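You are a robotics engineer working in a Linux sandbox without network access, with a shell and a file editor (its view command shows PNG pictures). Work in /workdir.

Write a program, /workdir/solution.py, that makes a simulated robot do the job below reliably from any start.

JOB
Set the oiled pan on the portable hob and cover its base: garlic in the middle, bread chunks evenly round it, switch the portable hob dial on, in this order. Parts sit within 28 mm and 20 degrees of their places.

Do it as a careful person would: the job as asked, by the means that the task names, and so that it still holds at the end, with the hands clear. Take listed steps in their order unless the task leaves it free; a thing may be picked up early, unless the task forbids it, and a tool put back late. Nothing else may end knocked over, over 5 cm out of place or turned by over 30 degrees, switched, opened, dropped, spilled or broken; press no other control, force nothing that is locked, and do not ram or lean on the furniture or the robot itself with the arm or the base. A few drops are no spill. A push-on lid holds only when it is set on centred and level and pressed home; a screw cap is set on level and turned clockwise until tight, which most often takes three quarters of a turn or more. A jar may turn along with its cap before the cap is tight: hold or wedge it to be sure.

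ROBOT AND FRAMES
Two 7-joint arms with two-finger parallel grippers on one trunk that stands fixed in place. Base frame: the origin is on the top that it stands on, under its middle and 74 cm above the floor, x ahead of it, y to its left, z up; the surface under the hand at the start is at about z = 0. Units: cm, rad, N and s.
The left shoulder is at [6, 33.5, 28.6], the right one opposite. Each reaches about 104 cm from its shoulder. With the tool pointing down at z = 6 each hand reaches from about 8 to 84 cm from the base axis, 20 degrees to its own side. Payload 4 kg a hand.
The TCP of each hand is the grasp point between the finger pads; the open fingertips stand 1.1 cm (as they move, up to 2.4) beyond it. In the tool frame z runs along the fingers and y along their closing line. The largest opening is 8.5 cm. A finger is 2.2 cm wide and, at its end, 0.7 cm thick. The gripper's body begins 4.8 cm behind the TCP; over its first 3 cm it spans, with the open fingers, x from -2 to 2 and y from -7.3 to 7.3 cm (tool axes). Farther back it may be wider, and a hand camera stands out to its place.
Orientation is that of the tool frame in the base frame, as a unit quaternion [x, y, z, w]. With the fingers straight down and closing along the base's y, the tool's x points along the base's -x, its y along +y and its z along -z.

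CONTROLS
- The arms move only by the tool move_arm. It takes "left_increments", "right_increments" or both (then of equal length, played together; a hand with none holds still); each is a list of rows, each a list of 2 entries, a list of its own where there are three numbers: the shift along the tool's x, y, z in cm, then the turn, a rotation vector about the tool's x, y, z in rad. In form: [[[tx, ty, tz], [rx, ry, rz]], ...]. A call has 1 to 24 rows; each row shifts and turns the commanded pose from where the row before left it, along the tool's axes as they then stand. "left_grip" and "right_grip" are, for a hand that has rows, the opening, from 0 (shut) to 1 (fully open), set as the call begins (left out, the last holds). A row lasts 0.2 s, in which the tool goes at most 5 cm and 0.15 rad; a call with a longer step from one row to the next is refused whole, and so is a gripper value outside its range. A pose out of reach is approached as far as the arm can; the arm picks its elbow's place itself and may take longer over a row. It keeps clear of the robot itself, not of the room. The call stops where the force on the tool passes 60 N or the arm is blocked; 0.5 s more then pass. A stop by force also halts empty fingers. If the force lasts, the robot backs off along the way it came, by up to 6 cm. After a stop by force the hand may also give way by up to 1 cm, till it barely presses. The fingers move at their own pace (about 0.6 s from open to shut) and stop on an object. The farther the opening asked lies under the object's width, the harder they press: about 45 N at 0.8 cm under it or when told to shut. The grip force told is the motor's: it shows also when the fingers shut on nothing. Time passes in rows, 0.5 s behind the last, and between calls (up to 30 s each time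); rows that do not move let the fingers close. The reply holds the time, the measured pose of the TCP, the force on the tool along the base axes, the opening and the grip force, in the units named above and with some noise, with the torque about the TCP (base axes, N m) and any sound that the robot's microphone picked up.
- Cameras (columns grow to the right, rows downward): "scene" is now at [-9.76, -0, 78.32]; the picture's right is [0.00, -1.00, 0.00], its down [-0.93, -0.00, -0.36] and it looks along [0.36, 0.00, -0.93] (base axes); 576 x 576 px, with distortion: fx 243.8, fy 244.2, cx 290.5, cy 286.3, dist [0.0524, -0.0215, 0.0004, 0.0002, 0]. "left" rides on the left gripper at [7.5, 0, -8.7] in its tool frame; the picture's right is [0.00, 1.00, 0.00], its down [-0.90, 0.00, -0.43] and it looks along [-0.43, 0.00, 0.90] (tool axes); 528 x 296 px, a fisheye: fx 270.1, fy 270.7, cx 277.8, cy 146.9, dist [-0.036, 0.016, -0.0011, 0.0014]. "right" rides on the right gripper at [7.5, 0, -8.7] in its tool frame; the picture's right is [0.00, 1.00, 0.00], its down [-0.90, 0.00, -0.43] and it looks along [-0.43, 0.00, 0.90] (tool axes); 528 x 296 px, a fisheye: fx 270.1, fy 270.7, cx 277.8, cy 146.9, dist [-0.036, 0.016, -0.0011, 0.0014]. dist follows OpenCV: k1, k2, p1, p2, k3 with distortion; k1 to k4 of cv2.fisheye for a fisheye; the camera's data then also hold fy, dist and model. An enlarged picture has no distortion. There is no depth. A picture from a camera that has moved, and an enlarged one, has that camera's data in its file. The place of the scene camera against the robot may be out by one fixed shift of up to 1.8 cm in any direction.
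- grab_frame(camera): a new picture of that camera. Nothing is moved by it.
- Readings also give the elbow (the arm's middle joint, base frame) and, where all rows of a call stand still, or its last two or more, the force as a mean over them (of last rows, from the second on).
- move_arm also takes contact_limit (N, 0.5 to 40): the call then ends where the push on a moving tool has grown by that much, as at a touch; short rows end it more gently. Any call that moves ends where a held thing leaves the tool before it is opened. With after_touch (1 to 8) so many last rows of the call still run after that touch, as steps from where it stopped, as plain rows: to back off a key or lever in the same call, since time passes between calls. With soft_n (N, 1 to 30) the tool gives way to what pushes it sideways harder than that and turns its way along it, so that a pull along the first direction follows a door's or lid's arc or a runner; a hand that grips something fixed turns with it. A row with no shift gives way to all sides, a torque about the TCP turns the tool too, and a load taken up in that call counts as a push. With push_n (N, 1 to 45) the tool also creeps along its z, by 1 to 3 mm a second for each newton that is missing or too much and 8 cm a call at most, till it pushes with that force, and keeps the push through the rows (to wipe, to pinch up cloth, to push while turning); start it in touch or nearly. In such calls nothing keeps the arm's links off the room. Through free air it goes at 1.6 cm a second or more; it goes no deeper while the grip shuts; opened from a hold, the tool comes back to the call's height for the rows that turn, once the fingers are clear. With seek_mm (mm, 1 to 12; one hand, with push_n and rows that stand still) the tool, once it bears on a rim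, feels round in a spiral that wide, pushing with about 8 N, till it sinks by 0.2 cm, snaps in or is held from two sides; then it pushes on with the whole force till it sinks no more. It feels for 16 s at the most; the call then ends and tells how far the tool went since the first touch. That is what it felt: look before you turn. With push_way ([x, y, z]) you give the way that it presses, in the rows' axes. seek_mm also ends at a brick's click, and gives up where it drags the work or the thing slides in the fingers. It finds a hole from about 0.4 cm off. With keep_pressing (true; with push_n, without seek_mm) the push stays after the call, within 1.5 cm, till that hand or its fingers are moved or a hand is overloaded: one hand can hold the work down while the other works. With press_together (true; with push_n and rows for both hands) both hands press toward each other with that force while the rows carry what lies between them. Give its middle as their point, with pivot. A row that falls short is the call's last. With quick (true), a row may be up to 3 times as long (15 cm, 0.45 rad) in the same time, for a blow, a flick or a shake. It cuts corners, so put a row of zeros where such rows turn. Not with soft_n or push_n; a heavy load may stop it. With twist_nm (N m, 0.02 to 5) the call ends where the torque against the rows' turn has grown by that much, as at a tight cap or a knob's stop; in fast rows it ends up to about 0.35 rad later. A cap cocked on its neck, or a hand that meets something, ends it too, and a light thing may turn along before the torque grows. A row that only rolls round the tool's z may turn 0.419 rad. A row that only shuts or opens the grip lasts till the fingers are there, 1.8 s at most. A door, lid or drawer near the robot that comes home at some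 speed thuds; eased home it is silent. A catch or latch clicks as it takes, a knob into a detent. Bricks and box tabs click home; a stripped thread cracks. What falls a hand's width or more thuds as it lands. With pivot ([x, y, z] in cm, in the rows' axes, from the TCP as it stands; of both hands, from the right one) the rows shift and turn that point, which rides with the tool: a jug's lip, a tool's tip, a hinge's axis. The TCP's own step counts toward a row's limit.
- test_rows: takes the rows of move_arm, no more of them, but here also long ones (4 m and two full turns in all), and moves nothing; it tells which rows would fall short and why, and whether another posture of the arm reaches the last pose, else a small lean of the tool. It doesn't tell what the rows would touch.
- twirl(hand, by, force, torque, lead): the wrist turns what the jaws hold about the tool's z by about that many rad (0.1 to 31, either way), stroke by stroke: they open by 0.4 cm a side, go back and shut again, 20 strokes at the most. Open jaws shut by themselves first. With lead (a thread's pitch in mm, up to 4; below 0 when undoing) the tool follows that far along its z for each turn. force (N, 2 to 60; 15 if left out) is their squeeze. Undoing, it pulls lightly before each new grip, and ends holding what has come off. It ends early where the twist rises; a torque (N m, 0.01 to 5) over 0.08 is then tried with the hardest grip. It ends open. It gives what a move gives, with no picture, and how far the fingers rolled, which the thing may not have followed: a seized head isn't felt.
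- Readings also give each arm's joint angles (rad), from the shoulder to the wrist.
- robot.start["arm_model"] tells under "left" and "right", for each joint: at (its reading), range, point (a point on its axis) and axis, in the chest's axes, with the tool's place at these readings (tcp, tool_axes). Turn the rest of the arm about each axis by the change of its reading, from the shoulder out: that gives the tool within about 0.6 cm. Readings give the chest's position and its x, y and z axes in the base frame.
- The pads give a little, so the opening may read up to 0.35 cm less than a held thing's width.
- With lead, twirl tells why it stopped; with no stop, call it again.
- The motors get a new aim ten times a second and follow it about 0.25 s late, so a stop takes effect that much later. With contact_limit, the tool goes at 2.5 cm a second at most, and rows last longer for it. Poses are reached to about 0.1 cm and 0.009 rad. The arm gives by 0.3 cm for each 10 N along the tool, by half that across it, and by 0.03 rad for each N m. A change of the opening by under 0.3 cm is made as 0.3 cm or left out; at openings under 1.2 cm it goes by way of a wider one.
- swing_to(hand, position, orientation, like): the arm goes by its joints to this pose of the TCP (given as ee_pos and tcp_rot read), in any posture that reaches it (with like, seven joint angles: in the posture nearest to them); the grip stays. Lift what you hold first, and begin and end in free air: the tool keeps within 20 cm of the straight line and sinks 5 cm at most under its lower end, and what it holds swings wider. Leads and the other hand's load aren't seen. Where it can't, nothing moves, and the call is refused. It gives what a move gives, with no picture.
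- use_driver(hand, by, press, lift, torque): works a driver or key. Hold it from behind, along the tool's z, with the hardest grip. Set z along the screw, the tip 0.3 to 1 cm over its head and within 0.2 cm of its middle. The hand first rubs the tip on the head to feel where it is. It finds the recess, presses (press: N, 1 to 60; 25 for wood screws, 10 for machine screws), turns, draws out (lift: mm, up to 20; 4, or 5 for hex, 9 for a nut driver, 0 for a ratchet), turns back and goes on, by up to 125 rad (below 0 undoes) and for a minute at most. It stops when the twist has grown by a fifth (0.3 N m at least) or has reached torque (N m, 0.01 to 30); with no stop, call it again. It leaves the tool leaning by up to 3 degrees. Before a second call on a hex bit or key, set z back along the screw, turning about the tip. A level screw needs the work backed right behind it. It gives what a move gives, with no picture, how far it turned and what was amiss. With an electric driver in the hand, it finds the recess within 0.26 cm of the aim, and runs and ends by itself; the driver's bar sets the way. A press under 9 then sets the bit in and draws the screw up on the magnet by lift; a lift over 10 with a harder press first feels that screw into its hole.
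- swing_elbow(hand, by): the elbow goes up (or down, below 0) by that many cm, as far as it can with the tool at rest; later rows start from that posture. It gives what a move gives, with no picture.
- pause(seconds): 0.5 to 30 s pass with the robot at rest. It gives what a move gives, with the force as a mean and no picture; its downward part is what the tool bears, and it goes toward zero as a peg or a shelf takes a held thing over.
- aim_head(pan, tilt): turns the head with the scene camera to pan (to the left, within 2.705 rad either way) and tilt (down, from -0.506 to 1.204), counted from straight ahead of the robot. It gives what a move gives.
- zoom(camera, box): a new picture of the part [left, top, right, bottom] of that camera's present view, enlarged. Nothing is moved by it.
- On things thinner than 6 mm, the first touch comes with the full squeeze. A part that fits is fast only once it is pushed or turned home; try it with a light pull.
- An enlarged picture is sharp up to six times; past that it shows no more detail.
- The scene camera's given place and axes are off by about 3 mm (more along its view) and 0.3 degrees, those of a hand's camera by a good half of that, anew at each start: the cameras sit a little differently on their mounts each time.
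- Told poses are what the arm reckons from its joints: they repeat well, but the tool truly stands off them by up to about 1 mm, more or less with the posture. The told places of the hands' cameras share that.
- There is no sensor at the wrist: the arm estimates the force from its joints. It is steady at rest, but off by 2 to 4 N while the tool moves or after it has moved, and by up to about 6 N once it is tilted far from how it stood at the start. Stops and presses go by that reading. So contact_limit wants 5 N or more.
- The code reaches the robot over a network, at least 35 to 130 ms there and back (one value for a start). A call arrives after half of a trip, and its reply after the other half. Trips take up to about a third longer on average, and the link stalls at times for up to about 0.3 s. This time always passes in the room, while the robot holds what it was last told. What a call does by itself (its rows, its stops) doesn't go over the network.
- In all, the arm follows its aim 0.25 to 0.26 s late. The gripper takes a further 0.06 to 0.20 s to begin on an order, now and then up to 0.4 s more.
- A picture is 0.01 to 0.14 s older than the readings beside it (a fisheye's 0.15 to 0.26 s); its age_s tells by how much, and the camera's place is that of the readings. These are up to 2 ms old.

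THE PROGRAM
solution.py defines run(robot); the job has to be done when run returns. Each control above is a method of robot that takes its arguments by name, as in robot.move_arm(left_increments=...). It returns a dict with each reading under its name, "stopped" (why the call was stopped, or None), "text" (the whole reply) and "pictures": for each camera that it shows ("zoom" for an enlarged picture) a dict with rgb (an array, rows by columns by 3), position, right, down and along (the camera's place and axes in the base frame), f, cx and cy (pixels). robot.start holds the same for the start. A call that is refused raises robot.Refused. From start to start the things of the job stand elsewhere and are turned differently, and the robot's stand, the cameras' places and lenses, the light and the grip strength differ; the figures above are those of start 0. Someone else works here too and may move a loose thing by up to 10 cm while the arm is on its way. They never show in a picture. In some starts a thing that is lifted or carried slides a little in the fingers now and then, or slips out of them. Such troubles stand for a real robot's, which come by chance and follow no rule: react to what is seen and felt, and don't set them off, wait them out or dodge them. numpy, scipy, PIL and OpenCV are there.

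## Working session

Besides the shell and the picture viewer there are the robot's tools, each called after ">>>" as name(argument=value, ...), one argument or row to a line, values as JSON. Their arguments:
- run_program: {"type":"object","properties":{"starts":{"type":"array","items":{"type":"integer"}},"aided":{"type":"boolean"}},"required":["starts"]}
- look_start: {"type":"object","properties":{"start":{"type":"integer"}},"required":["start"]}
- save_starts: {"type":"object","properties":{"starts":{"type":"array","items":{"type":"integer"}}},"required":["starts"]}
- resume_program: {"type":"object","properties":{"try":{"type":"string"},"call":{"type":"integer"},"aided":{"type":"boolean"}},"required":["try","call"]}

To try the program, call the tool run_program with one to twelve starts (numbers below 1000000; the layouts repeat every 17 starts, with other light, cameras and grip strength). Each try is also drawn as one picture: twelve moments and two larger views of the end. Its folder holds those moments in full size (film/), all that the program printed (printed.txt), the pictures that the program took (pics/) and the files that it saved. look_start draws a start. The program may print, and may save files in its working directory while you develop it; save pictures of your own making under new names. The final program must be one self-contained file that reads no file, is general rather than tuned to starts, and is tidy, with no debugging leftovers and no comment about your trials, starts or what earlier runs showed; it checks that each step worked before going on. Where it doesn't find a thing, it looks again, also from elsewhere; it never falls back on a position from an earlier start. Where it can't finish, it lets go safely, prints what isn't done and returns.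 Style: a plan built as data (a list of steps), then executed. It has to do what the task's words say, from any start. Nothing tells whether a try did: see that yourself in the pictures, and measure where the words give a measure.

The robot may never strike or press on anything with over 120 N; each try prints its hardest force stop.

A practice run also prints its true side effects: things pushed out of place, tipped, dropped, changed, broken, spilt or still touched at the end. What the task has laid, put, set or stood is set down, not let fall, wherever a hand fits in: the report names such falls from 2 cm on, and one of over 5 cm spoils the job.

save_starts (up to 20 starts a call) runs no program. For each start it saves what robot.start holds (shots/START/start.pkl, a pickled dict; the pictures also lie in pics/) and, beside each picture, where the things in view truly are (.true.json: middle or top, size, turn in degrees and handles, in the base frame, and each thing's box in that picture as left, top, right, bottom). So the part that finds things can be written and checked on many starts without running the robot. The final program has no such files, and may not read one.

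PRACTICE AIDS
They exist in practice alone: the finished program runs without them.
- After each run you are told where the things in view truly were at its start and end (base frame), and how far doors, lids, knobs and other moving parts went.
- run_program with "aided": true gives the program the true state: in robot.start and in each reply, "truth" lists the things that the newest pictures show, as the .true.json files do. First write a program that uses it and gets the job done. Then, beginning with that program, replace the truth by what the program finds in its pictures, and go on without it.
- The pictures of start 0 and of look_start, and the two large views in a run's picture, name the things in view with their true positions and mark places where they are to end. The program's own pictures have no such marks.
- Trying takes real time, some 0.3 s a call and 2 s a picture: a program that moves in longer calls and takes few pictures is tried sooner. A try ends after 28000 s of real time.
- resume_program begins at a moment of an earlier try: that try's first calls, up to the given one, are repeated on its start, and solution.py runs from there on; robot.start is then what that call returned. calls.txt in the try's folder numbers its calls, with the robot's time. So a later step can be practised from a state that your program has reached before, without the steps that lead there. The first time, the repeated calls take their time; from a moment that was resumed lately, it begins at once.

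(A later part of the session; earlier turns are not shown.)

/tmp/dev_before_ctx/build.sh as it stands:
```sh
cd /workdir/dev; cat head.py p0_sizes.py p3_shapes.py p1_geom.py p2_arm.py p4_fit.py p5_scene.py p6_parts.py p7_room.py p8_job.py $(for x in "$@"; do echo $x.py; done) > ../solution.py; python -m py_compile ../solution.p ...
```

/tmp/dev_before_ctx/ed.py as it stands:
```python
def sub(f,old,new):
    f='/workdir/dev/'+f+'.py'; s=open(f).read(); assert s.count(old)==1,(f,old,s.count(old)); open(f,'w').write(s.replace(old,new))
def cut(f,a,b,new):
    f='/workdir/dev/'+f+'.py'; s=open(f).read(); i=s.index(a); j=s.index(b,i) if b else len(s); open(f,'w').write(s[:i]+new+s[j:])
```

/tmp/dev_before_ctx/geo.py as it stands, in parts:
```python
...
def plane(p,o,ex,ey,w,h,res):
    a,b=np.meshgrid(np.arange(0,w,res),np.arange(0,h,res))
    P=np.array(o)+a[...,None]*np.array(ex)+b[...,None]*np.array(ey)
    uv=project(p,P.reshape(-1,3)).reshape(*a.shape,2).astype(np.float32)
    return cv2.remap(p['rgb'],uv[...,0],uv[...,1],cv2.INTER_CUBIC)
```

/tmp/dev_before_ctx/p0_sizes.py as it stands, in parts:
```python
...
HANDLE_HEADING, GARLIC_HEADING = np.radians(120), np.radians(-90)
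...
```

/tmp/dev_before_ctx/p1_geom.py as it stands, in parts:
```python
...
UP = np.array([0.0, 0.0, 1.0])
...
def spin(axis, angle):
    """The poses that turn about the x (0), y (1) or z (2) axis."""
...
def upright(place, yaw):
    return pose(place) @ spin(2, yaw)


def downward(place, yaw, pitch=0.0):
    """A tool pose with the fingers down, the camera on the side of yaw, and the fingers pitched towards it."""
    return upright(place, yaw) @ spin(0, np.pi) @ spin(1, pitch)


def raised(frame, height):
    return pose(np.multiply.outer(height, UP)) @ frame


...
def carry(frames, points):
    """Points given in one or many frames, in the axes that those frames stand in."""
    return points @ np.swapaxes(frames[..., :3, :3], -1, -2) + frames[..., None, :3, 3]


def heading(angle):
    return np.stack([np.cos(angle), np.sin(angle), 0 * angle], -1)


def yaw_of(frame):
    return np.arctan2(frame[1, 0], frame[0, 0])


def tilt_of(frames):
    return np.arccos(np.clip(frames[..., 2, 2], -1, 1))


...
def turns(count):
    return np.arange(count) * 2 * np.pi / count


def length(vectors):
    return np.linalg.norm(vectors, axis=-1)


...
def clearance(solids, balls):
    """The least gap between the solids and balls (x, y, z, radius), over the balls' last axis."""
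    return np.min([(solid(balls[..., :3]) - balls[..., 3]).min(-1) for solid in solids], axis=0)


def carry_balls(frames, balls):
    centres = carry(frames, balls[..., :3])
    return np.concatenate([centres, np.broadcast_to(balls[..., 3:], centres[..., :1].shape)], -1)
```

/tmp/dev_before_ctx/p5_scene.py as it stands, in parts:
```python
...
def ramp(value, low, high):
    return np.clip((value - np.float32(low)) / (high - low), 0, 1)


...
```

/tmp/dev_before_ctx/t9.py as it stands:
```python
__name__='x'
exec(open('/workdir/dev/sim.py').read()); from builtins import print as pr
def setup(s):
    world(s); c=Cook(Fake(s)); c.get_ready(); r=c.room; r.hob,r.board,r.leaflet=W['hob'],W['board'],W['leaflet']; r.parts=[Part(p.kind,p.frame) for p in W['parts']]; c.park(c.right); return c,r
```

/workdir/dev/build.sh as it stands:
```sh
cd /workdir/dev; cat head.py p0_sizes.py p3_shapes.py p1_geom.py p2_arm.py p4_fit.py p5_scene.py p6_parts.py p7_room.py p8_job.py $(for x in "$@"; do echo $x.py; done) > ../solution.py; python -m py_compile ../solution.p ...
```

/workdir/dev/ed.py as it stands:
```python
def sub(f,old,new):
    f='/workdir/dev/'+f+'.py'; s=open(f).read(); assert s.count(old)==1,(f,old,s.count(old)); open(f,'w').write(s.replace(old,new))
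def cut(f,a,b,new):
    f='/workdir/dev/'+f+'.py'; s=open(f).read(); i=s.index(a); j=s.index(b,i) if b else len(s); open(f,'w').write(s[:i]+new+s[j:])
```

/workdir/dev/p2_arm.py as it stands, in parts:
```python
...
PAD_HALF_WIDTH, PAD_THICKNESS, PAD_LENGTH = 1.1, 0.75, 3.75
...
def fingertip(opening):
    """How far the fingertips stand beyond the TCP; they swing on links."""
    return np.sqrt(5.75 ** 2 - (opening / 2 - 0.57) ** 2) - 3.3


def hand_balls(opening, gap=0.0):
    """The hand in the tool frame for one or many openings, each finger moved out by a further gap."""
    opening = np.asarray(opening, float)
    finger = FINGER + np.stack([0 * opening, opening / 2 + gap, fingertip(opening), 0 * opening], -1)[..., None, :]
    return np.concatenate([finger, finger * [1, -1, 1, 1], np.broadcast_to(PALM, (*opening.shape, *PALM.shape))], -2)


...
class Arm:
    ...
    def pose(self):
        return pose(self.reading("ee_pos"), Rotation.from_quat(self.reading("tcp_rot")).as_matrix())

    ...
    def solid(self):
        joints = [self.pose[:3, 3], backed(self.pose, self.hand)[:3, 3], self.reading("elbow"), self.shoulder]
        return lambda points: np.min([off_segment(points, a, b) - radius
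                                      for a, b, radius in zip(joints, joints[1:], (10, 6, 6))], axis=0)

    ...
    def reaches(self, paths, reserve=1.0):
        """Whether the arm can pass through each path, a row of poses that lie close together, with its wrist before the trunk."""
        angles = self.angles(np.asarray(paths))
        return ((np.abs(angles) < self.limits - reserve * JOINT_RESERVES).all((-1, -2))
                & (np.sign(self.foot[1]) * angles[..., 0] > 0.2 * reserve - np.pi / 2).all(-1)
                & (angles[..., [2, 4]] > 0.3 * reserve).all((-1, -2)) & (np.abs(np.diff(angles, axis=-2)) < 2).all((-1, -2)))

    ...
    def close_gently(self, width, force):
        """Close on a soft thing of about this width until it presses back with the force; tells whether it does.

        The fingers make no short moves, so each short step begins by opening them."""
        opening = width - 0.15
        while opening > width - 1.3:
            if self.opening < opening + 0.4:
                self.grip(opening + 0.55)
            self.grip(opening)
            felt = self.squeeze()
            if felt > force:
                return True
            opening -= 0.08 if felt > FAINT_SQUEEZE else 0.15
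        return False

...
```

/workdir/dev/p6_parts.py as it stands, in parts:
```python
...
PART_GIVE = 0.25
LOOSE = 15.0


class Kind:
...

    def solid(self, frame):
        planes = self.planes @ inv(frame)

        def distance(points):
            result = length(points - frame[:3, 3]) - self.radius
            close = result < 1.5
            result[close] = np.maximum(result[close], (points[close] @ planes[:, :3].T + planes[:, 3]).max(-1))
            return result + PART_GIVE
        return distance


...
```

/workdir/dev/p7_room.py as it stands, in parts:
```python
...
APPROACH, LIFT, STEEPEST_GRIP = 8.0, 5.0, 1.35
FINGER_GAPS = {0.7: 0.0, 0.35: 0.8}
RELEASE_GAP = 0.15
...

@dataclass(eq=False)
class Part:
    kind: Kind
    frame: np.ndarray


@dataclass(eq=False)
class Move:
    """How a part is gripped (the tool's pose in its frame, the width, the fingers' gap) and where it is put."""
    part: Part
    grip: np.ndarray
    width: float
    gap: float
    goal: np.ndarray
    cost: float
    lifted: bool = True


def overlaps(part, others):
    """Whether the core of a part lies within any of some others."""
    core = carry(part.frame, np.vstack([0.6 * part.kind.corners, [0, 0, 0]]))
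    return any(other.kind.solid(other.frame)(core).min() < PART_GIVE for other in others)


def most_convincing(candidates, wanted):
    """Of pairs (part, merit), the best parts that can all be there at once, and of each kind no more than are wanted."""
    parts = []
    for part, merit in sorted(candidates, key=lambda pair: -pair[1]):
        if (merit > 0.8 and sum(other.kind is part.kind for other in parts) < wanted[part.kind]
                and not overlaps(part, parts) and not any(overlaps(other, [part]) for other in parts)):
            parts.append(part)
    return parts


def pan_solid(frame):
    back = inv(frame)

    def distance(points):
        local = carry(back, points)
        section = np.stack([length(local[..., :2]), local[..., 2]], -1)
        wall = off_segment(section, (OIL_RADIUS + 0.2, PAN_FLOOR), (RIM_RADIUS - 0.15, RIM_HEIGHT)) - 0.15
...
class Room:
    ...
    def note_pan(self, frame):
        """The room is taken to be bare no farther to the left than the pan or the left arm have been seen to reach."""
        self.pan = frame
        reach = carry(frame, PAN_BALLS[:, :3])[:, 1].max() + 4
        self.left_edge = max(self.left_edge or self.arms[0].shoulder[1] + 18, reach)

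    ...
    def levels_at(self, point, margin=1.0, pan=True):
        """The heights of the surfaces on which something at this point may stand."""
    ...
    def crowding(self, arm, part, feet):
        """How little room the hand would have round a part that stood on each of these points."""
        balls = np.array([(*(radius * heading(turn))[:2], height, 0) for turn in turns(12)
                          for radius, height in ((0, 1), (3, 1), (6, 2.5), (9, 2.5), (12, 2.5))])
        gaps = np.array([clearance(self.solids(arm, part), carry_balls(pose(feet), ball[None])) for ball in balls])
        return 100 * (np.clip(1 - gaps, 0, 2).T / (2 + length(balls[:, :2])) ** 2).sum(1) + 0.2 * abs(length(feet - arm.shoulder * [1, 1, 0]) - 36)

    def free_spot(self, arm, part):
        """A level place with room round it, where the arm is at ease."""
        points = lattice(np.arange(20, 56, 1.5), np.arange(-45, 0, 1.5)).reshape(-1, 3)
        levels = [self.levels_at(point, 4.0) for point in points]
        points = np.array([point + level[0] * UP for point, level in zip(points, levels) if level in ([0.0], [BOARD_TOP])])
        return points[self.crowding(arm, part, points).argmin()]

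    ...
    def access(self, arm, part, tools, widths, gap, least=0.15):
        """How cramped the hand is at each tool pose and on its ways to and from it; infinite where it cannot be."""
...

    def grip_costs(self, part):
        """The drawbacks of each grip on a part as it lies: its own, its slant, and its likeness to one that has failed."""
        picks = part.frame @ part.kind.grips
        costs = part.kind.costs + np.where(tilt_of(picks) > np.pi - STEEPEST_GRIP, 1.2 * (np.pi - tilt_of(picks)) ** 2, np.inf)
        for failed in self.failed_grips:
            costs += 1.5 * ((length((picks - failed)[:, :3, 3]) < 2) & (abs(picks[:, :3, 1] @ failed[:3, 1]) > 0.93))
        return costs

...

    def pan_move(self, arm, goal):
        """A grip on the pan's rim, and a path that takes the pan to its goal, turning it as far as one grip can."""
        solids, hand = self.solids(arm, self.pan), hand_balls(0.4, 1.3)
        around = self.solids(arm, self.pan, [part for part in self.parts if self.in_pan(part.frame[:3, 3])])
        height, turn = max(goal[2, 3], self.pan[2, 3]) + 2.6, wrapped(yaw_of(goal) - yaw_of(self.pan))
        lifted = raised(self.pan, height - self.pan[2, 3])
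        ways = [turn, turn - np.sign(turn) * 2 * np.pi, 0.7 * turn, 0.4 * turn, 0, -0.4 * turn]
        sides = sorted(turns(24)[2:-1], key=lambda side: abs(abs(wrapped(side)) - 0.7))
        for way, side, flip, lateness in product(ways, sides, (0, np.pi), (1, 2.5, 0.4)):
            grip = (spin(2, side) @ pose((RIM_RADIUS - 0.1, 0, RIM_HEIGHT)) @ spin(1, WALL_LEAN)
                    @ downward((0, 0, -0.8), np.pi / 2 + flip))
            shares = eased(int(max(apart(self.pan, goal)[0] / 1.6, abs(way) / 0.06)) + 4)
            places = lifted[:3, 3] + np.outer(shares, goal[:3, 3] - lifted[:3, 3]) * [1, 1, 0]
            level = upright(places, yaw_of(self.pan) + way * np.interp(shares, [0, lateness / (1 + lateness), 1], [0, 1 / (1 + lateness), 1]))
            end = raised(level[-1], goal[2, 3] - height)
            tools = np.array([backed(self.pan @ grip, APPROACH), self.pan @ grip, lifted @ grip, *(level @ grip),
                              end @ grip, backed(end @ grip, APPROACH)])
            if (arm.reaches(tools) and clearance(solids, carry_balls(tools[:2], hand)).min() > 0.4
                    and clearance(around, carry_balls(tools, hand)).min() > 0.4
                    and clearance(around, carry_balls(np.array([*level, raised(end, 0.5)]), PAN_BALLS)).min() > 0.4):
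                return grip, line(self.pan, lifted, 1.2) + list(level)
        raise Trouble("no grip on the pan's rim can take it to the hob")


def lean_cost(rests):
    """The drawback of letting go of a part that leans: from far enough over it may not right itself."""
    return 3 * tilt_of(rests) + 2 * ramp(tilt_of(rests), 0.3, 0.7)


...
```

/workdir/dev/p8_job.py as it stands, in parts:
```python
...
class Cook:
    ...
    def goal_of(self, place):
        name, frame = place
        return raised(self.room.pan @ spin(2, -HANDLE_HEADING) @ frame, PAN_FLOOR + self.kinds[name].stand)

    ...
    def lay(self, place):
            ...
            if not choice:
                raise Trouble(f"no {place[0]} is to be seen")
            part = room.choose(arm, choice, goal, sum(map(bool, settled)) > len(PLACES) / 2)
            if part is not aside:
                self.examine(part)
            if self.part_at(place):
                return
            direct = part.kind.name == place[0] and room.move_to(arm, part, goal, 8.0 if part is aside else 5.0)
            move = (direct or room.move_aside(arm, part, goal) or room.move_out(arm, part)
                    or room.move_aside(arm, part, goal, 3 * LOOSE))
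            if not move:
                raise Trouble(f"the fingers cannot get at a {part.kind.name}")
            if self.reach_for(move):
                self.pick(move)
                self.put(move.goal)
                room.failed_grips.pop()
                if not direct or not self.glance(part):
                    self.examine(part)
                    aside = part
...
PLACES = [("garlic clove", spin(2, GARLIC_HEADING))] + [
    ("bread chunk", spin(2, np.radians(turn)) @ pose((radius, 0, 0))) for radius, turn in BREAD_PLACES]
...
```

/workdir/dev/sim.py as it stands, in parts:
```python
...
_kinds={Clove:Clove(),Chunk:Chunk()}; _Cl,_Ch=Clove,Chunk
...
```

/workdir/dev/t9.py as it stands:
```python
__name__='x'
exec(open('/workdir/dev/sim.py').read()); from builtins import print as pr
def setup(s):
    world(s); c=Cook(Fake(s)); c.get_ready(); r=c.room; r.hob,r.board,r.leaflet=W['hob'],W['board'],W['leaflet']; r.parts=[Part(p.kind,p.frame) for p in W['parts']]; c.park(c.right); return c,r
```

```bash
cd /workdir && grep -n "t7[0-9]\|t8[0-9]" -A3 runs/018_start15/log.txt | cut -c1-180 | tail -12; cat > /tmp/a.py <<'E'
__name__='x'
exec(open('/workdir/dev/t9.py').read())
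for k in _kinds.values(): pr(k.name,len(k.grips),(~k.loose).sum(),sorted(set(k.widths.round(2))))
for s,at in ((15,(47,-6)),(10,(47,-17)),(0,(27,-12))):
    c,r=setup(s); a=c.right; part=min(r.parts,key=lambda p:length(p.frame[:2,3]-at)); r.parts=[part]; k=part.kind
    r.note_pan(r.hob@spin(2,HANDLE_HEADING))
    pr(s,fr(part.frame),'hob',r.hob[:2,3],'board',fr(r.board),'leaflet',r.leaflet[:2,3])
    picks=part.frame@k.grips
    for gap in (.7,.35):
        t=time.time(); cost=r.grip_costs(part)+r.access(a,part,picks,k.widths,gap); o=np.argsort(cost)[:400]; seen=set()
        pr(gap,np.isfinite(cost).sum(),round(time.time()-t,1),[(k.widths[i].round(2),cost[i].round(1),picks[i,:3,1].round(1).tolist()) for i in o if np.isfinite(cost[i]) and not (k.widths[i].round(2) in seen or seen.add(k.widths[i].round(2)))][:4])
E
OMP_NUM_THREADS=1 python /tmp/a.py 2>&1 | sed 's/np.float64//g'
```

```text
7-[101] !! oil 0.51 [-0.08 -0.24]
--
58:[551] !!     g[39.7, 7.9, 6.6]y-90 | b[45.1, 7.9, 7.2]y-2 | b[39.8, 13.4, 7.2]y91 | b[35.5, 12.3, 7.2]y135 | b[32.4, -18.0, 3.2]y-171 | b[39.5, 2.7, 7.2]y-95 | b[34.7, 7.8, 7.2]
59-[565] examine [32.25, -17.95, 3.14] y-171 t0 q0.91 TRUE [32.3, -17.8, 3.1] y-170.0 t0 
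60-[575] glance True [32.18, -18.0, 3.14] y-173 t0 q0.97 p79 TRUE [32.3, -17.8, 3.1] y-170.0 t0 
61-[580] STOP move_arm stopped in row 3 (right hand): the held thing left the tool; the commanded pose is now the measured one
--
67:[621] examine [47.13, -6.45, 2.17] y23 t82 q0.88 TRUE [47.4, -6.3, 2.0] y29.0 t78 
68:[641] glance True [47.1, -6.55, 2.17] y25 t82 q0.85 p86 TRUE [47.4, -6.3, 2.0] y29.0 t78 
69-[650] STOP move_arm stopped in row 3 (right hand): the held thing left the tool; the commanded pose is now the measured one
70-[651] STOP move_arm stopped in row 3 (right hand): the held thing left the tool; the commanded pose is now the measured one
71-[653] pick cost 9.3 w4.84 gap 0.7 slant 7 3.80>3.82/0.0 3.49>3.51/0.7 3.18>3.2/1.7 goal [39.5, -19.5, 3.86] y-78 t48 call 311 
garlic clove 79488 56448 [(1.72), (1.82), (1.84), (1.86), (1.87), (1.88), (1.9), (1.94), (1.95), (1.98), (1.99), (2.0), (2.01), (2.03), (2.04), (2.05), (2.09), (2.1), (2.11), (2.12), (2.15), (2.16), (2.18), (2.19), (2.2), (2.22), (2.23), (2.24), (2.25), (2.26), (2.27), (2.28), (2.29), (2.3), (2.31), (2.33), (2.37), (2.38), (2.39), (2.4), (2.42), (2.43), (2.45), (2.48), (2.5), (2.53), (2.56), (2.57), (2.58), (2.59), (2.6), (2.64), (2.65), (2.67), (2.68), (2.71), (2.74), (2.75), (2.76), (2.81), (2.82), (2.83), (2.84), (2.86), (2.88), (3.0), (3.01), (3.04), (3.05), (3.08), (3.09), (3.1), (3.11), (3.16), (3.21), (3.23), (3.27), (3.29), (3.31), (3.34), (3.35), (3.36)]
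bread chunk 48864 23640 [(3.29), (3.37), (3.51), (3.56), (3.58), (3.64), (3.66), (3.67), (3.68), (3.72), (3.73), (3.74), (3.77), (3.82), (3.83), (3.84), (3.85), (3.86), (3.87), (3.9), (3.91), (3.94), (3.96), (3.99), (4.0), (4.01), (4.03), (4.05), (4.09), (4.1), (4.11), (4.12), (4.15), (4.16), (4.17), (4.18), (4.22), (4.23), (4.24), (4.25), (4.26), (4.28), (4.3), (4.32), (4.33), (4.35), (4.37), (4.39), (4.4), (4.41), (4.43), (4.44), (4.45), (4.49), (4.51), (4.55), (4.56), (4.59), (4.66), (4.67), (4.69), (4.7), (4.71), (4.78), (4.79), (4.8), (4.83), (4.84), (4.87), (4.88), (4.95), (4.96), (4.97), (4.98), (5.0), (5.04), (5.05), (5.07), (5.08), (5.09), (5.1), (5.13), (5.17), (5.23), (5.24), (5.28), (5.33), (5.37)]
15 [47.23, -6.45, 1.93] y18 t80 hob [39.   8.6] board [35.0, -20.1, 1.6] y-90 t0 leaflet [ 51.45146974 -22.53158428]
0.7 0 1.6 []
0.35 0 1.4 []
10 [46.74, -16.7, 1.74] y164 t99 hob [39.  -1.4] board [36.3, -30.6, 1.6] y-91 t0 leaflet [ 52.75 -32.4 ]
0.7 51 1.5 [((4.56), (2.8), [1.0, -0.0, -0.1]), ((4.69), (2.9), [1.0, -0.3, -0.0]), ((4.95), (4.1), [-1.0, 0.2, -0.2]), ((4.79), (4.4), [-1.0, -0.0, -0.2])]
0.35 47 1.6 [((4.56), (2.8), [-1.0, 0.0, 0.1]), ((4.69), (3.5), [-1.0, 0.3, 0.0]), ((4.95), (3.8), [-1.0, 0.2, -0.2]), ((4.79), (4.3), [-1.0, -0.0, -0.2])]
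0 [27.43, -11.74, 2.28] y-177 t45 hob [34.   3.6] board [30.0, -25.1, 1.6] y-90 t0 leaflet [ 47.75 -26.6 ]
0.7 6 1.7 [((4.69), (4.8), [-1.0, -0.0, 0.0])]
0.35 6 1.7 [((4.69), (4.7), [-1.0, -0.0, 0.0])]
```

```bash
cd /workdir && cat > /tmp/a.py <<'E'
__name__='x'
exec(open('/workdir/dev/t9.py').read())
rs=np.random.default_rng(0)
def surface(k,n=1500):
    H=ConvexHull(k.corners); T=k.corners[H.simplices]; A=length(np.cross(T[:,1]-T[:,0],T[:,2]-T[:,0])); i=rs.choice(len(T),n,p=A/A.sum()); w=rs.dirichlet([.5]*3,n)
    return np.einsum('nj,njk->nk',w,T[i]),H.equations[i,:3]
for s,at in ((15,(47,-6)),(0,(27,-12)),(10,(47,-17))):
    c,r=setup(s); a=c.right; part=min(r.parts,key=lambda p:length(p.frame[:2,3]-at)); r.parts=[part]; k=part.kind
    r.note_pan(r.hob@spin(2,HANDLE_HEADING)); X,N=surface(k)
    n=40000; R=pose(np.zeros((n,3)),Rotation.from_rotvec(rs.normal(0,.4,(n,3))*[1,1,0]).as_matrix())@downward((0,0,0),rs.uniform(0,6.28,n))
    R[:,:3,3]=part.frame[:3,3]+rs.uniform(-1,1,(n,3))*1.2; G=inv(part.frame)@R   # origin at tip
    out=[]
    for g in G:
        L=(X-g[:3,3])@g[:3,:3]; m=(abs(L[:,0])<1.1)&(L[:,2]<0)
        if m.sum()<50: continue
        L=L[m]; i,j=L[:,1].argmin(),L[:,1].argmax(); w=L[j,1]-L[i,1]; d=(L[j]-L[i])/length(L[j]-L[i]); Nn=N[m]@g[:3,:3]
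        edge=lambda q:abs(L[q,0])>.95 or L[q,2]>-.15
        ang=max(np.arccos(np.clip(sg*d@(Nn[q] if edge(q) else [0,sg,0]),-1,1)) for q,sg in ((i,-1),(j,1)))
        if ang<.6: out.append((g@pose((0,(L[i,1]+L[j,1])/2,-fingertip(w-.3))),w,ang,min(-L[i,2],-L[j,2]),np.ptp((X@g[:3,1]))))
    Gs,Ws,An,Dp,Full=map(np.array,zip(*out)); T=part.frame@Gs
    acc=r.access(a,part,T,Ws,.35); ok=np.where(np.isfinite(acc))[0]; pr(s,len(out),len(ok))
    for i in ok[np.argsort((acc+4*An-np.minimum(Dp,.6))[ok])][:6]: pr(f'  w{Ws[i]:.2f} full {Full[i]:.2f} ang {An[i]:.2f} deep {Dp[i]:.2f} acc {acc[i]:.2f} y',T[i,:3,1].round(2),'z',T[i,:3,2].round(2),'part-axis',Gs[i,:3,1].round(2))
E
OMP_NUM_THREADS=1 python /tmp/a.py 2>&1 | sed 's/np.float64//g'
```

```text
15 13779 208
  w3.63 full 4.37 ang 0.13 deep 0.10 acc 0.00 y [-1.   -0.03  0.07] z [-0.07 -0.04 -1.  ] part-axis [-0.58  0.82 -0.  ]
  w3.95 full 4.44 ang 0.26 deep 0.16 acc 0.00 y [-1.   -0.01  0.08] z [-0.08 -0.2  -0.98] part-axis [-0.58  0.82  0.03]
  w3.97 full 4.88 ang 0.13 deep 0.19 acc 0.56 y [ 0.97 -0.25 -0.05] z [ 0.05  0.39 -0.92] part-axis [ 0.5  -0.82 -0.27]
  w3.63 full 4.43 ang 0.27 deep 0.17 acc 0.00 y [-0.99 -0.03  0.11] z [-0.11 -0.04 -0.99] part-axis [-0.61  0.79  0.  ]
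  w3.70 full 4.56 ang 0.22 deep 0.22 acc 0.40 y [-1.    0.09  0.01] z [-0.04 -0.29 -0.96] part-axis [-0.5   0.86  0.11]
  w3.59 full 4.08 ang 0.30 deep 0.05 acc 0.01 y [-0.99 -0.02 -0.16] z [ 0.16 -0.24 -0.96] part-axis [-0.37  0.93 -0.03]
0 16579 207
  w3.50 full 4.56 ang 0.32 deep 0.06 acc 0.00 y [0.91 0.25 0.32] z [ 0.37 -0.19 -0.91] part-axis [-0.91  0.1   0.4 ]
  w4.16 full 4.71 ang 0.35 deep 0.02 acc 0.00 y [-0.99 -0.05  0.13] z [-0.13  0.62 -0.77] part-axis [1.   0.06 0.06]
  w4.03 full 4.55 ang 0.37 deep 0.03 acc 0.08 y [-0.98 -0.15  0.14] z [-0.2   0.48 -0.85] part-axis [ 0.99  0.15 -0.  ]
  w4.49 full 4.49 ang 0.12 deep 0.34 acc 1.41 y [-0.92 -0.19  0.35] z [-0.4   0.31 -0.86] part-axis [0.94 0.32 0.12]
  w3.90 full 4.46 ang 0.30 deep 0.00 acc 0.35 y [ 0.95  0.3  -0.06] z [-0.16  0.31 -0.94] part-axis [-0.97 -0.2   0.16]
  w3.61 full 4.31 ang 0.34 deep 0.01 acc 0.20 y [0.89 0.46 0.05] z [-0.07  0.24 -0.97] part-axis [-0.91 -0.24  0.35]
10 15222 668
  w4.77 full 4.77 ang 0.14 deep 0.32 acc 0.00 y [-0.99  0.08 -0.1 ] z [ 0.11  0.11 -0.99] part-axis [ 0.97 -0.18 -0.17]
  w3.95 full 4.47 ang 0.12 deep 0.22 acc 0.01 y [ 0.98 -0.01 -0.19] z [-0.18  0.29 -0.94] part-axis [-0.95 -0.1   0.29]
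  w3.78 full 4.43 ang 0.11 deep 0.18 acc 0.00 y [ 0.97 -0.03 -0.24] z [-0.19  0.52 -0.83] part-axis [-0.95 -0.15  0.27]
  w3.81 full 4.74 ang 0.12 deep 0.16 acc 0.00 y [-0.99 -0.07 -0.15] z [ 0.16 -0.26 -0.95] part-axis [ 0.92 -0.25 -0.3 ]
  w3.74 full 4.38 ang 0.14 deep 0.26 acc 0.02 y [-0.97 -0.11  0.19] z [-0.22  0.46 -0.86] part-axis [ 0.91  0.09 -0.4 ]
  w4.17 full 4.54 ang 0.15 deep 0.22 acc 0.00 y [ 1.    0.   -0.09] z [-0.08  0.37 -0.93] part-axis [-0.96  0.    0.28]
```

```bash
cd /workdir && cat > /tmp/e3.py <<'E'
exec(open('/workdir/dev/ed.py').read())
cut('p6_parts','LOOSE = 15.0\n','    def solid(self, frame):','''

@dataclass
class Grips:
    """Tool poses in a part's frame, each with the part's width between the pads and with its drawback."""
    poses: np.ndarray
    widths: np.ndarray
    costs: np.ndarray


class Kind:
    """A kind of part: its hull, and the grips that hold it."""

    def __init__(self, corners):
        hull, random = ConvexHull(corners), np.random.default_rng(0)
        self.corners, self.planes = corners, hull.equations
        self.stand, self.radius = -corners[:, 2].min(), length(corners).max()
        shares = random.dirichlet([0.5] * 3, 700 // len(hull.simplices))
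        self.skin = np.vstack([corners, *(shares @ corners[hull.simplices])])
        shallow = [(grip, width, cost + 1.5) for grip, width, cost in self.grips_on(np.maximum(corners, [-9, -9, -0.5]))
                   if grip[2, 2] < -0.7 and self.stand > 1]
        self.firm = Grips(*map(np.array, zip(*self.grips_on(corners), *shallow)))

    def grips_on(self, corners):
        """Grips whose pads meet opposite corners of a hull, across it rather than from tip to tip."""
        for yaw, roll in product(turns(24), np.radians(np.arange(-75, 91, 15))):
            axes = spin(2, yaw) @ spin(0, roll)
            local = corners @ axes[:3, :3]
            weights = np.exp(np.outer([-1, 1], local[:, 1]) / 0.12)
            touches = weights @ local / weights.sum(1, keepdims=True)
            touches[:, 1] = local[:, 1].min(), local[:, 1].max()
            width, middle = np.ptp(local[:, 1]), touches.mean(0)
            skew = length(np.diff(touches[:, ::2], axis=0)[0]) / width
            if skew > self.most_skew or width > self.widest:
                continue
            for pitch, depth, aside in product(turns(24), (0.35, 0.6, 0.9, 1.3), (-0.45, 0, 0.45)):
                grip = axes @ pose(middle) @ spin(1, pitch) @ pose((aside, 0, depth - fingertip(width - 0.3)))
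                yield grip, width, 4 * skew + 0.4 * length(middle) + 1.2 * max(0.9 - depth, 0) + 0.6 * abs(aside)

    def pinches(self, frame, count=24000):
        """Grips from above on a part as it lies, found by trial: where it is hemmed in, a corner may have to do."""
        random = np.random.default_rng(0)
        leans = Rotation.from_rotvec(random.normal(0, 0.35, (count, 3)) * [1, 1, 0]).as_matrix()
        tips = (inv(frame) @ pose(np.tile(frame[:3, 3], (count, 1)), leans) @ downward((0, 0, 0), random.uniform(-np.pi, np.pi, count))
                @ pose(random.uniform((-1, 0, -0.5), (1, 0, 1.3), (count, 3))))
        middles, widths, costs = np.hstack([self.between_pads(batch) for batch in np.array_split(tips, count // 1000)])
        held = costs < 6
        grips = tips[held] @ pose(np.stack([0 * widths[held], middles[held], -fingertip(widths[held] - 0.3)], -1))
        return Grips(grips, widths[held], costs[held])

    def between_pads(self, tips):
        """For fingertips at many poses: the middle and width of what the pads would hold, and how slippery that is."""
        local = carry(inv(tips), self.skin)
        outside = np.maximum(abs(local[..., 0]) - PAD_HALF_WIDTH, local[..., 2])
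        outer, under, inner = (np.array([np.where(outside < margin, side * local[..., 1], -9) for side in (-1, 1)])
                               for margin in (0.25, 0, -0.35))
        weights = np.exp(under / 0.12)
        touches = np.einsum("snp,npk->snk", weights / weights.sum(-1, keepdims=True), local[..., ::2])
        (left, right), taper = outer.max(-1), (outer.max(-1) - inner.max(-1)).max(0) / 0.6
        skew = length(touches[0] - touches[1]) / np.maximum(left + right, 1)
        off_centre = length(touches.mean(0) - inv(tips)[:, [0, 2], 3])
        return np.array([(right - left) / 2, left + right, 4 * skew + 4 * taper + 0.5 * off_centre])

''')
cut('p7_room','    def grip_costs(self, part):','    def pan_move(','''    def grip_costs(self, frame, grips):
        """The drawbacks of each grip on a part at a pose: its own, its slant, and its likeness to one that has failed."""
        picks = frame @ grips.poses
        costs = grips.costs + slant_cost(picks)
        for failed in self.failed_grips:
            costs += 1.5 * ((length((picks - failed)[:, :3, 3]) < 2) & (abs(picks[:, :3, 1] @ failed[:3, 1]) > 0.93))
        return costs

    def best_move(self, arm, part, grips, rests, spots, limit):
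        """The least awkward move under a cost limit, or None. Each grip puts the part at its rest on one of the spots."""
        picks, puts = part.frame @ grips.poses, rests @ grips.poses
        costs = self.grip_costs(part.frame, grips) + slant_cost(puts) + lean_cost(rests)
        order, best = np.argsort(costs)[:np.sum(costs < limit)], None
        for batch, (gap, dearer) in product(np.array_split(order, len(order) // 300 + 1), FINGER_GAPS.items()):
            batch = batch[costs[batch] + dearer < limit]
            picked = costs[batch] + dearer + self.access(arm, part, picks[batch], grips.widths[batch], gap)
            for spot in spots:
                batch, picked = batch[picked < limit], picked[picked < limit] + 0.1
                total = picked + self.access(arm, part, spot @ puts[batch], grips.widths[batch], RELEASE_GAP)
                if len(total) and total.min() < limit:
                    i, limit = batch[total.argmin()], total.min()
                    best = Move(part, grips.poses[i], grips.widths[i], gap, spot @ rests[i], limit)
        return best

    def move_to(self, arm, part, goal, limit):
        """A move that sets the part level on its goal, or just beside it where the neighbours crowd that."""
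        spots = goal @ pose([(0, 0, 0), (0, 0.25, 0), (0, -0.25, 0), (-0.5, 0, 0), (0, 0.6, 0), (0, -0.6, 0)])
        corners, grips = np.pad(part.kind.corners, [(0, 0), (0, 1)]), part.kind.firm
        free = clearance(self.solids(arm, part), carry_balls(raised(spots, 0.4), corners)) > PART_GIVE
        return self.best_move(arm, part, grips, np.tile(np.eye(4), (len(grips.poses), 1, 1)), spots[free], limit)

    def awkwardness(self, arm, part, frame):
        """The drawback of the best plain grip from above that a part would allow at a pose."""
        grips = part.kind.firm
        costs = self.grip_costs(frame, grips)
        plain = np.argsort(costs)[:300]
        return min((costs[plain] + self.access(arm, part, frame @ grips.poses[plain], grips.widths[plain], max(FINGER_GAPS))).min(), 8)

    def choose(self, arm, parts, goal, crowded):
        """The part to take to a goal next. Those that a plain upright grip suits are saved for the crowded places."""
        def hindrance(part):
            grips = part.kind.firm
            plain = (tilt_of(grips.poses) > np.pi - 0.1) & (abs(grips.poses[:, 1, 1]) > 0.99)
            cramped = self.access(arm, part, part.frame @ grips.poses[plain], grips.widths[plain], max(FINGER_GAPS))
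            return min(cramped.min(), 9) + 9 * tilt_of(part.frame)

        parts = sorted(parts, key=hindrance)
        for part in parts if crowded else parts[::-1]:
            if len(parts) == 1 or self.move_to(arm, part, goal, 3.5):
                return part
        return next((part for part in parts if self.move_aside(arm, part, goal, part.kind.firm)), parts[0])

    def spots_before(self, arm, part, goal):
        """Frames on a free spot, first those from which the wrist need hardly turn to take the part on to its goal."""
        spot = self.free_spot(arm, part)
        swings = [np.arctan2(*(point - arm.shoulder)[1::-1]) for point in (spot, goal[:3, 3])]
        return upright(spot, yaw_of(goal) + swings[0] - swings[1] + np.radians([0, 45, -45, 90, -90, 135, -135, 180]))

    def move_aside(self, arm, part, goal, grips, limit=15.0):
        """A move to a free spot that leaves the part as near upright as one of the grips can."""
        return self.best_move(arm, part, grips, most_upright(part.kind, grips), self.spots_before(arm, part, goal), limit)

    def ways_out(self, arm, part):
        """Straight ways along its surface on which a part gets to more room, as rows of shifts, with their drawbacks."""
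        corners = np.pad(carry(raised(part.frame, 0.3), part.kind.corners), [(0, 0), (0, 1)])
        level = min(self.levels_at(part.frame[:3, 3], 2), key=lambda level: abs(level + 0.3 - corners[:, 2].min()))
        shifts = np.multiply.outer([0, 4, 7, 10, 14, 18], heading(yaw_of(self.hob) + turns(16))).reshape(-1, 3)
        ways = pose(np.linspace(0, shifts, 19, axis=1))
        feet = part.frame[:3, 3] * [1, 1, 0] + level * UP + shifts
        costs = 0.3 * self.crowding(arm, part, feet) + 0.1 * length(shifts)
        gaps = clearance(self.solids(arm, part), carry_balls(ways, corners)).min(1)
        free = [i for i in np.argsort(costs) if shifts[i].any() and gaps[i] > min(gaps[0], 0) - 0.05 and self.levels_at(feet[i], 2) == [level]]
        here, *there = ((ways[i], costs[i] + self.awkwardness(arm, part, ways[i, -1] @ part.frame)) for i in [0, *free[:20]])
        return [(way, cost) for way, cost in there if cost < here[1] - 1]

    def move_out(self, arm, part, grips):
        """A move that draws a hemmed-in part along its surface into the open."""
        solids, picks, ways = self.solids(arm, part), part.frame @ grips.poses, self.ways_out(arm, part)
        holds = []
        for gap, dearer in FINGER_GAPS.items():
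            costs = self.grip_costs(part.frame, grips) + dearer + self.access(arm, part, picks, grips.widths, gap)
            holds += [(i, gap, costs[i]) for i in np.argsort(costs)[:30] if costs[i] < np.inf]
        for (i, gap, cost), (way, _) in sorted(product(holds, ways), key=lambda pair: pair[0][2] + pair[1][1]):
            tools, width = way @ picks[i], grips.widths[i]
            if (arm.reaches(tools) and clearance(solids, carry_balls(tools, hand_balls(width))).min() > 0.15
                    and self.access(arm, part, tools[-1:], [width], RELEASE_GAP)[0] < np.inf):
                return Move(part, grips.poses[i], width, gap, way[-1] @ part.frame, cost, lifted=False)
        return None

    def move_nearer(self, arm, part, goal):
        """A move after which a part is easier to take to its goal: by a firm grip if there is room for one."""
        if move := self.move_aside(arm, part, goal, part.kind.firm):
            return move
        pinches = part.kind.pinches(part.frame)
        return self.move_out(arm, part, pinches) or self.move_aside(arm, part, goal, pinches, 30.0)

''')
cut('p7_room','def lean_cost(rests):',None,'''def slant_cost(tools):
    slants = np.pi - tilt_of(tools)
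    return np.where(slants < STEEPEST_GRIP, 1.2 * slants ** 2, np.inf)


def lean_cost(rests):
    """The drawback of letting go of a part that leans: from far enough over it may not right itself."""
    return 3 * tilt_of(rests) + 2 * ramp(tilt_of(rests), 0.3, 0.7)


def most_upright(kind, grips):
    """For each grip, the part's pose on the plane z = 0 that leans least while the hand stays off that plane."""
    axes = np.cross(grips.poses[:, :3, 2], -UP) + [1e-6, 0, 0]
    rests, open_ = np.tile(spin(0, np.pi), (len(axes), 1, 1)), np.arange(len(axes))
    for lean in np.radians(np.arange(0, 170, 8)):
        frames = pose(np.zeros((len(open_), 3)), Rotation.from_rotvec(lean * axes[open_] / length(axes[open_])[:, None]).as_matrix())
        frames = raised(frames, -(frames[:, 2, :3] @ kind.corners.T).min(1))
        tools, balls = frames @ grips.poses[open_], hand_balls(grips.widths[open_], RELEASE_GAP)
        heights = (balls[..., :3] @ tools[:, 2, :3, None])[..., 0] + tools[:, 2, 3:] - 1.25 * balls[..., 3]
        fits = heights.min(1) > 0.1
        rests[open_[fits]], open_ = frames[fits], open_[~fits]
        if not len(open_):
            break
    return rests
''')
cut('p8_job',"            move = (direct or room.move_aside","            if not move:","            move = direct or room.move_nearer(arm, part, goal)\n")
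sub('p2_arm','while opening > width - 1.3:','while opening > 0.6 * width:')
E
python /tmp/e3.py && sh dev/build.sh log && cat > /tmp/a.py <<'E'
__name__='x'
exec(open('/workdir/dev/t9.py').read())
for s,at in ((15,(47,-6)),(0,(27,-12)),(10,(47,-17)),(3,(23,-1)),(7,(46,-7)),(9,(49,-31)),(13,(14,-6)),(0,(44,-16)),(8,(22,-24)),(8,(51,-8))):
    c,r=setup(s); a=c.right; part=min(r.parts,key=lambda p:length(p.frame[:2,3]-at)); k=part.kind
    if k.stand>1: r.parts=[part]
    r.note_pan(r.hob@spin(2,HANDLE_HEADING)); t=time.time(); G=k.pinches(part.frame); t1=time.time()-t
    m=r.move_nearer(a,part,c.goal_of(PLACES[8 if k.stand>1 else 0])); T=m and part.frame@m.grip
    pr(s,fr(part.frame),len(G.costs),f'{t1:.1f}s {time.time()-t-t1:.1f}s',m and (m.lifted,round(m.cost,1),round(m.width,2),m.gap,fr(m.goal),T[:3,1].round(2),T[:3,2].round(2),(T@[0,0,fingertip(m.width-.3),1])[:3].round(1)))
E
OMP_NUM_THREADS=1 python /tmp/a.py 2>&1 | sed 's/np.float64//g;s/array//g'
```

```text
1669 ../solution.py
15 [47.23, -6.45, 1.93] y18 t80 23482 1.1s 11.3s (True, (4.8), (3.59), 0.7, '[39.5, -19.5, 3.47] y-68 t16', ([0.97, 0.09, 0.21]), ([ 0.23, -0.23, -0.95]), ([47.3, -7.3,  2.4]))
0 [27.43, -11.74, 2.28] y-177 t45 23255 1.0s 7.9s (False, (2.6), (4.37), 0.7, '[9.43, -11.74, 2.28] y-177 t45', ([ 0.99,  0.1 , -0.1 ]), ([-0.09, -0.15, -0.99]), ([ 27.6, -12.7,   2.1]))
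10 [46.74, -16.7, 1.74] y164 t99 23181 1.0s 11.2s (True, (6.6), (3.9), 0.7, '[41.0, -37.5, 3.95] y3 t32', ([ 0.97, -0.01, -0.22]), ([-0.22, -0.06, -0.97]), ([ 46.8, -17. ,   2.3]))
3 [23.1, -1.2, 0.8] y176 t151 22728 1.0s 11.3s (False, (2.2), (3.38), 0.7, '[13.1, -1.2, 0.8] y176 t151', ([-0.99, -0.  ,  0.12]), ([-0.12,  0.02, -0.99]), ([23. , -1.7,  0.4]))
7 [46.5, -7.2, 2.5] y12 t0 22263 1.0s 13.4s (False, (0.5), (3.38), 0.7, '[36.6, -17.1, 2.5] y12 t0', ([-0.99, -0.11,  0.1 ]), ([-0.1 , -0.05, -0.99]), ([46.5, -7.5,  2. ]))
9 [49.2, -31.1, 0.9] y-118 t0 22280 1.0s 12.9s (False, (2.0), (3.36), 0.7, '[43.84, -44.03, 0.9] y-118 t0', ([ 0.46,  0.89, -0.03]), ([ 0.08, -0.08, -0.99]), ([ 49.9, -31.5,   0.5]))
13 [14.2, -5.8, 0.9] y-72 t0 22224 1.0s 9.7s (False, (0.8), (3.38), 0.7, '[11.52, -12.27, 0.9] y-72 t0', ([ 0.37, -0.93, -0.05]), ([-0.25, -0.05, -0.97]), ([13.7, -6. ,  0.7]))
0 [43.6, -16.4, 0.9] y-55 t0 22257 1.1s 16.5s (True, (2.6), (2.98), 0.7, '[30.5, -22.5, 2.45] y-164 t0', ([ 0.  ,  1.  , -0.01]), ([ 0.09, -0.01, -1.  ]), ([ 44.2, -16.2,   0.6]))
8 [21.6, -24.3, 0.9] y50 t0 22245 1.0s 9.9s (False, (3.1), (2.53), 0.7, '[11.7, -14.4, 0.9] y50 t0', ([ 0.25, -0.96,  0.09]), ([-0.25, -0.16, -0.95]), ([ 20.7, -24.5,   0.9]))
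8 [50.88, -8.46, 1.21] y-168 t163 23200 1.1s 1.8s (True, (10.6), (3.67), 0.7, '[38.0, -16.5, 3.99] y114 t120', ([-0.19,  0.98, -0.04]), ([ 0.03, -0.03, -1.  ]), ([50.7, -8.6,  0.6]))
```

```bash
cd /workdir && sed -i 's/held = costs < 6/held = costs < 3.5/' dev/p6_parts.py && sh dev/build.sh log && (OMP_NUM_THREADS=1 python dev/sim.py 0 3 9 > /tmp/s1.txt 2>&1 & OMP_NUM_THREADS=1 python dev/sim.py 13 15 8 > /tmp/s2.txt 2>&1; wait; cat /tmp/s1.txt /tmp/s2.txt | cut -c1-600)
```

```text
1669 ../solution.py
0: cpu 78 t 564 | pan side 45 | DRAG[ 1. -4.]([ 44 -16] t0>0 c2.3 w3.0 s1,1) | 3.5/w2.3/s0,0 | 2.1 | 1.8 | 1.6 | 1.6 | 2.3 | ASIDE([ 13 -19] t0>0 c6.3 w3.7 s45,45) | 2.3 | ASIDE([ 16 -27] t0>8 c7.6 w4.1 s33,25) | 2.4 | DRAG[-18.   0.]([ 27 -12] t45>45 c2.7 w4.4 s10,10) | 7.0/w3.9/s28,21 | OK
3: cpu 86 t 737 | pan side 105 | DRAG[-7.  0.]([23 -1] t151>151 c2.1 w3.4 s7,7) | ASIDE([16 -1] t151>136 c11.2 w2.2 s1,14) | ASIDE([ 39 -45] t136>120 c10.6 w2.1 s2,15) | ASIDE([ 39 -45] t120>104 c10.0 w2.0 s26,12) | ASIDE([ 39 -45] t104>80 c8.5 w1.8 s12,17) | ASIDE([ 40 -45] t80>64 c7.0 w1.8 s10,13) | ASIDE([ 39 -45] t64>48 c6.5 w2.0 s2,16) | ASIDE([ 40 -45] t48>32 c5.4 w2.1 s23,13) | !lay a garlic clove in place 0: the garlic clove does not stay in its p | 1.5 | 2.6 | 2.3 | 2.0 | 2.1 | 2.8 | 2.3 | 2.3 | 2.3 | OK
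9: cpu 57 t 545 | pan side 30 | pan side -45 | DRAG[ -5. -13.]([ 49 -31] t0>0 c2.0 w3.4 s6,6) | 1.5 | 2.1 | 1.6 | 2.8 | 1.6 | 2.3 | 3.1/w3.7/s0,0 | ASIDE([22 -9] t0>0 c5.4 w4.3 s15,15) | 2.3 | ASIDE([ 23 -34] t0>0 c4.6 w4.2 s45,45) | 2.3 | OK
13: cpu 62 t 498 | pan side -90 | DRAG[ 2. -4.]([14 -6] t0>0 c0.9 w3.4 s15,15) | 3.8/w2.3/s15,15 | 2.1 | 2.1 | 2.1 | 2.1 | 3.1/w3.7/s15,15 | 2.3 | ASIDE([ 13 -23] t0>0 c3.2 w3.7 s30,30) | 2.3 | DRAG[-4. -9.]([42 -8] t0>0 c1.0 w4.6 s4,4) | 2.3 | OK
15: cpu 46 t 500 | pan side -45 | 2.8 | 2.0 | 2.6 | 1.6 | 1.6 | 2.8 | 2.3 | ASIDE([ 18 -26] t0>0 c4.1 w3.7 s45,45) | 2.3 | ASIDE([47 -6] t80>16 c4.7 w3.6 s20,50) | 2.5 | OK
8: cpu 50 t 561 | pan side -45 | DRAG[-10.  10.]([ 22 -24] t0>0 c3.6 w2.5 s17,17) | 3.0/w2.3/s15,15 | 1.6 | 2.6 | 2.9 | 1.6 | 2.3 | 2.3 | ASIDE([ 20 -17] t0>0 c6.8 w4.1 s21,21) | 2.3 | ASIDE([51 -8] t163>120 c10.4 w3.7 s2,45) | ASIDE([ 38 -16] t120>16 c4.4 w3.7 s60,44) | 2.3 | OK
```

```bash
cd /workdir && cat > /tmp/a.py <<'E'
__name__='x'
exec(open('/workdir/dev/t9.py').read())
# where does each kind settle?
for k in _kinds.values():
    H=ConvexHull(k.corners); T=k.corners[H.simplices]; v=abs(np.linalg.det(T)); com=(v@T.sum(1))/4/v.sum()
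    n=3000; j=np.arange(n)+.5; z=1-2*j/n; U=np.c_[np.sqrt(1-z*z)[:,None]*heading(j*2.399963)[:,:2],z]
    h=(-(k.corners-com)@U.T).max(0); nb=U@U.T>np.cos(.2); nxt=np.where(nb,h[None],9).argmin(1); e=nxt
    for _ in range(30): e=nxt[e]
    pr(k.name,com.round(2),[(int(np.degrees(np.arccos(U[i,2]))),int(np.degrees(np.arctan2(U[i,1],U[i,0]))),round(h[i],2),int((e==i).sum())) for i in np.unique(e)])
    for az in range(0,360,45):
        pr('  az',az,[int(np.degrees(np.arccos(U[e[(U@[*(np.sin(t)*heading(np.radians(az))[:2]),np.cos(t)]).argmax()],2]))) for t in np.radians(np.arange(20,161,10))])
c,r=setup(3); a=c.right; part=min(r.parts,key=lambda p:length(p.frame[:2,3]-(23,-1))); k=part.kind
r.note_pan(r.hob@spin(2,HANDLE_HEADING)); goal=c.goal_of(PLACES[0])
def lean_cost(rests): return 3*tilt_of(rests)+8*ramp(tilt_of(rests),1.0,1.6)
for t in (151,180):
  for yaw in (0,60,120,180,240,300):
    part.frame=upright((39,-45,.88),np.radians(yaw))@spin(0,np.radians(t)); m=r.move_aside(a,part,goal,k.firm,30)
    pr(t,yaw,m and (round(m.cost,1),round(m.width,2),fr(m.goal),[int(np.degrees(np.pi-tilt_of(F@m.grip))) for F in (part.frame,m.goal)],m.goal[2,:3].round(2)))
E
OMP_NUM_THREADS=1 python /tmp/a.py 2>&1 | sed 's/np.float64//g;s/array//g'
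```

```text
garlic clove [-0.13  0.07 -0.08] [(1, 68, (0.79), 882), (72, 104, (1.16), 122), (73, 79, (1.12), 147), (73, -90, (1.04), 244), (106, 106, (1.12), 109), (109, 76, (1.08), 208), (110, -85, (1.01), 235), (140, -90, (0.95), 219), (165, -88, (0.91), 303), (168, 89, (0.94), 531)]
  az 0 [1, 1, 1, 1, 1, 109, 109, 73, 168, 168, 168, 168, 165, 165, 165]
  az 45 [1, 1, 1, 1, 1, 73, 73, 109, 109, 168, 168, 168, 168, 168, 168]
  az 90 [1, 1, 1, 1, 1, 73, 73, 73, 109, 109, 168, 168, 168, 168, 168]
  az 135 [1, 1, 1, 1, 1, 72, 72, 106, 106, 168, 168, 168, 168, 168, 168]
  az 180 [1, 1, 1, 1, 1, 1, 1, 72, 106, 165, 165, 165, 168, 168, 165]
  az 225 [1, 1, 1, 1, 1, 73, 73, 110, 110, 110, 140, 140, 140, 165, 165]
  az 270 [1, 1, 1, 1, 73, 73, 73, 110, 110, 110, 140, 140, 140, 165, 165]
  az 315 [1, 1, 1, 1, 1, 73, 73, 73, 110, 110, 140, 165, 165, 165, 165]
bread chunk [ 0.04 -0.11 -0.21] [(1, 68, (1.3), 757), (77, -157, (1.95), 228), (81, -66, (1.86), 190), (88, 87, (1.79), 132), (89, -87, (1.87), 132), (110, 71, (1.73), 205), (116, 85, (1.73), 256), (121, -123, (1.8), 260), (126, 0, (1.78), 337), (173, 96, (1.52), 503)]
  az 0 [1, 1, 1, 1, 1, 126, 126, 126, 126, 126, 126, 126, 126, 173, 173]
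  az 45 [1, 1, 1, 1, 1, 1, 110, 110, 110, 110, 110, 110, 173, 173, 173]
  az 90 [1, 1, 1, 1, 88, 88, 88, 88, 116, 116, 116, 116, 173, 173, 173]
  az 135 [1, 1, 1, 1, 88, 116, 116, 116, 116, 116, 116, 173, 173, 173, 173]
  az 180 [1, 1, 1, 1, 77, 77, 77, 77, 77, 121, 121, 173, 173, 173, 173]
  az 225 [1, 1, 1, 1, 77, 121, 121, 121, 121, 121, 121, 121, 173, 173, 173]
  az 270 [1, 1, 1, 1, 1, 89, 89, 89, 89, 121, 121, 121, 173, 173, 173]
  az 315 [1, 1, 1, 1, 81, 81, 81, 81, 81, 81, 126, 126, 126, 173, 173]
151 0 ((17.2), (2.19), '[39.5, -45.0, 1.18] y111 t128', [30, 10], ([ 0.6 ,  0.52, -0.62]))
151 60 ((17.1), (2.19), '[39.5, -45.0, 1.06] y146 t136', [15, 10], ([ 0.33,  0.61, -0.72]))
151 120 ((17.2), (2.19), '[39.5, -45.0, 0.95] y-115 t136', [15, 10], ([-0.33,  0.61, -0.72]))
151 180 ((17.2), (2.19), '[39.5, -45.0, 0.95] y-115 t136', [15, 10], ([-0.33,  0.61, -0.72]))
151 240 ((17.1), (2.19), '[39.5, -45.0, 1.06] y146 t136', [15, 10], ([ 0.33,  0.61, -0.72]))
151 300 ((17.1), (2.19), '[39.5, -45.0, 1.06] y146 t136', [15, 10], ([ 0.33,  0.61, -0.72]))
180 0 ((16.0), (2.26), '[39.5, -45.0, 1.66] y-74 t88', [30, 62], ([1.  , 0.  , 0.03]))
180 60 ((13.5), (2.26), '[39.5, -45.0, 1.7] y-119 t80', [45, 55], ([-0.98,  0.  ,  0.17]))
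180 120 ((12.7), (2.33), '[39.5, -45.0, 1.7] y125 t72', [59, 48], ([-0.92, -0.25,  0.31]))
180 180 ((15.9), (2.26), '[39.5, -45.0, 1.7] y106 t88', [30, 62], ([-1.  ,  0.  ,  0.03]))
180 240 ((13.5), (2.5), '[39.5, -45.0, 1.71] y-88 t72', [59, 48], ([ 0.82, -0.48,  0.31]))
180 300 ((13.8), (2.27), '[39.5, -45.0, 1.69] y-48 t72', [45, 63], ([ 0.92, -0.25,  0.31]))
```

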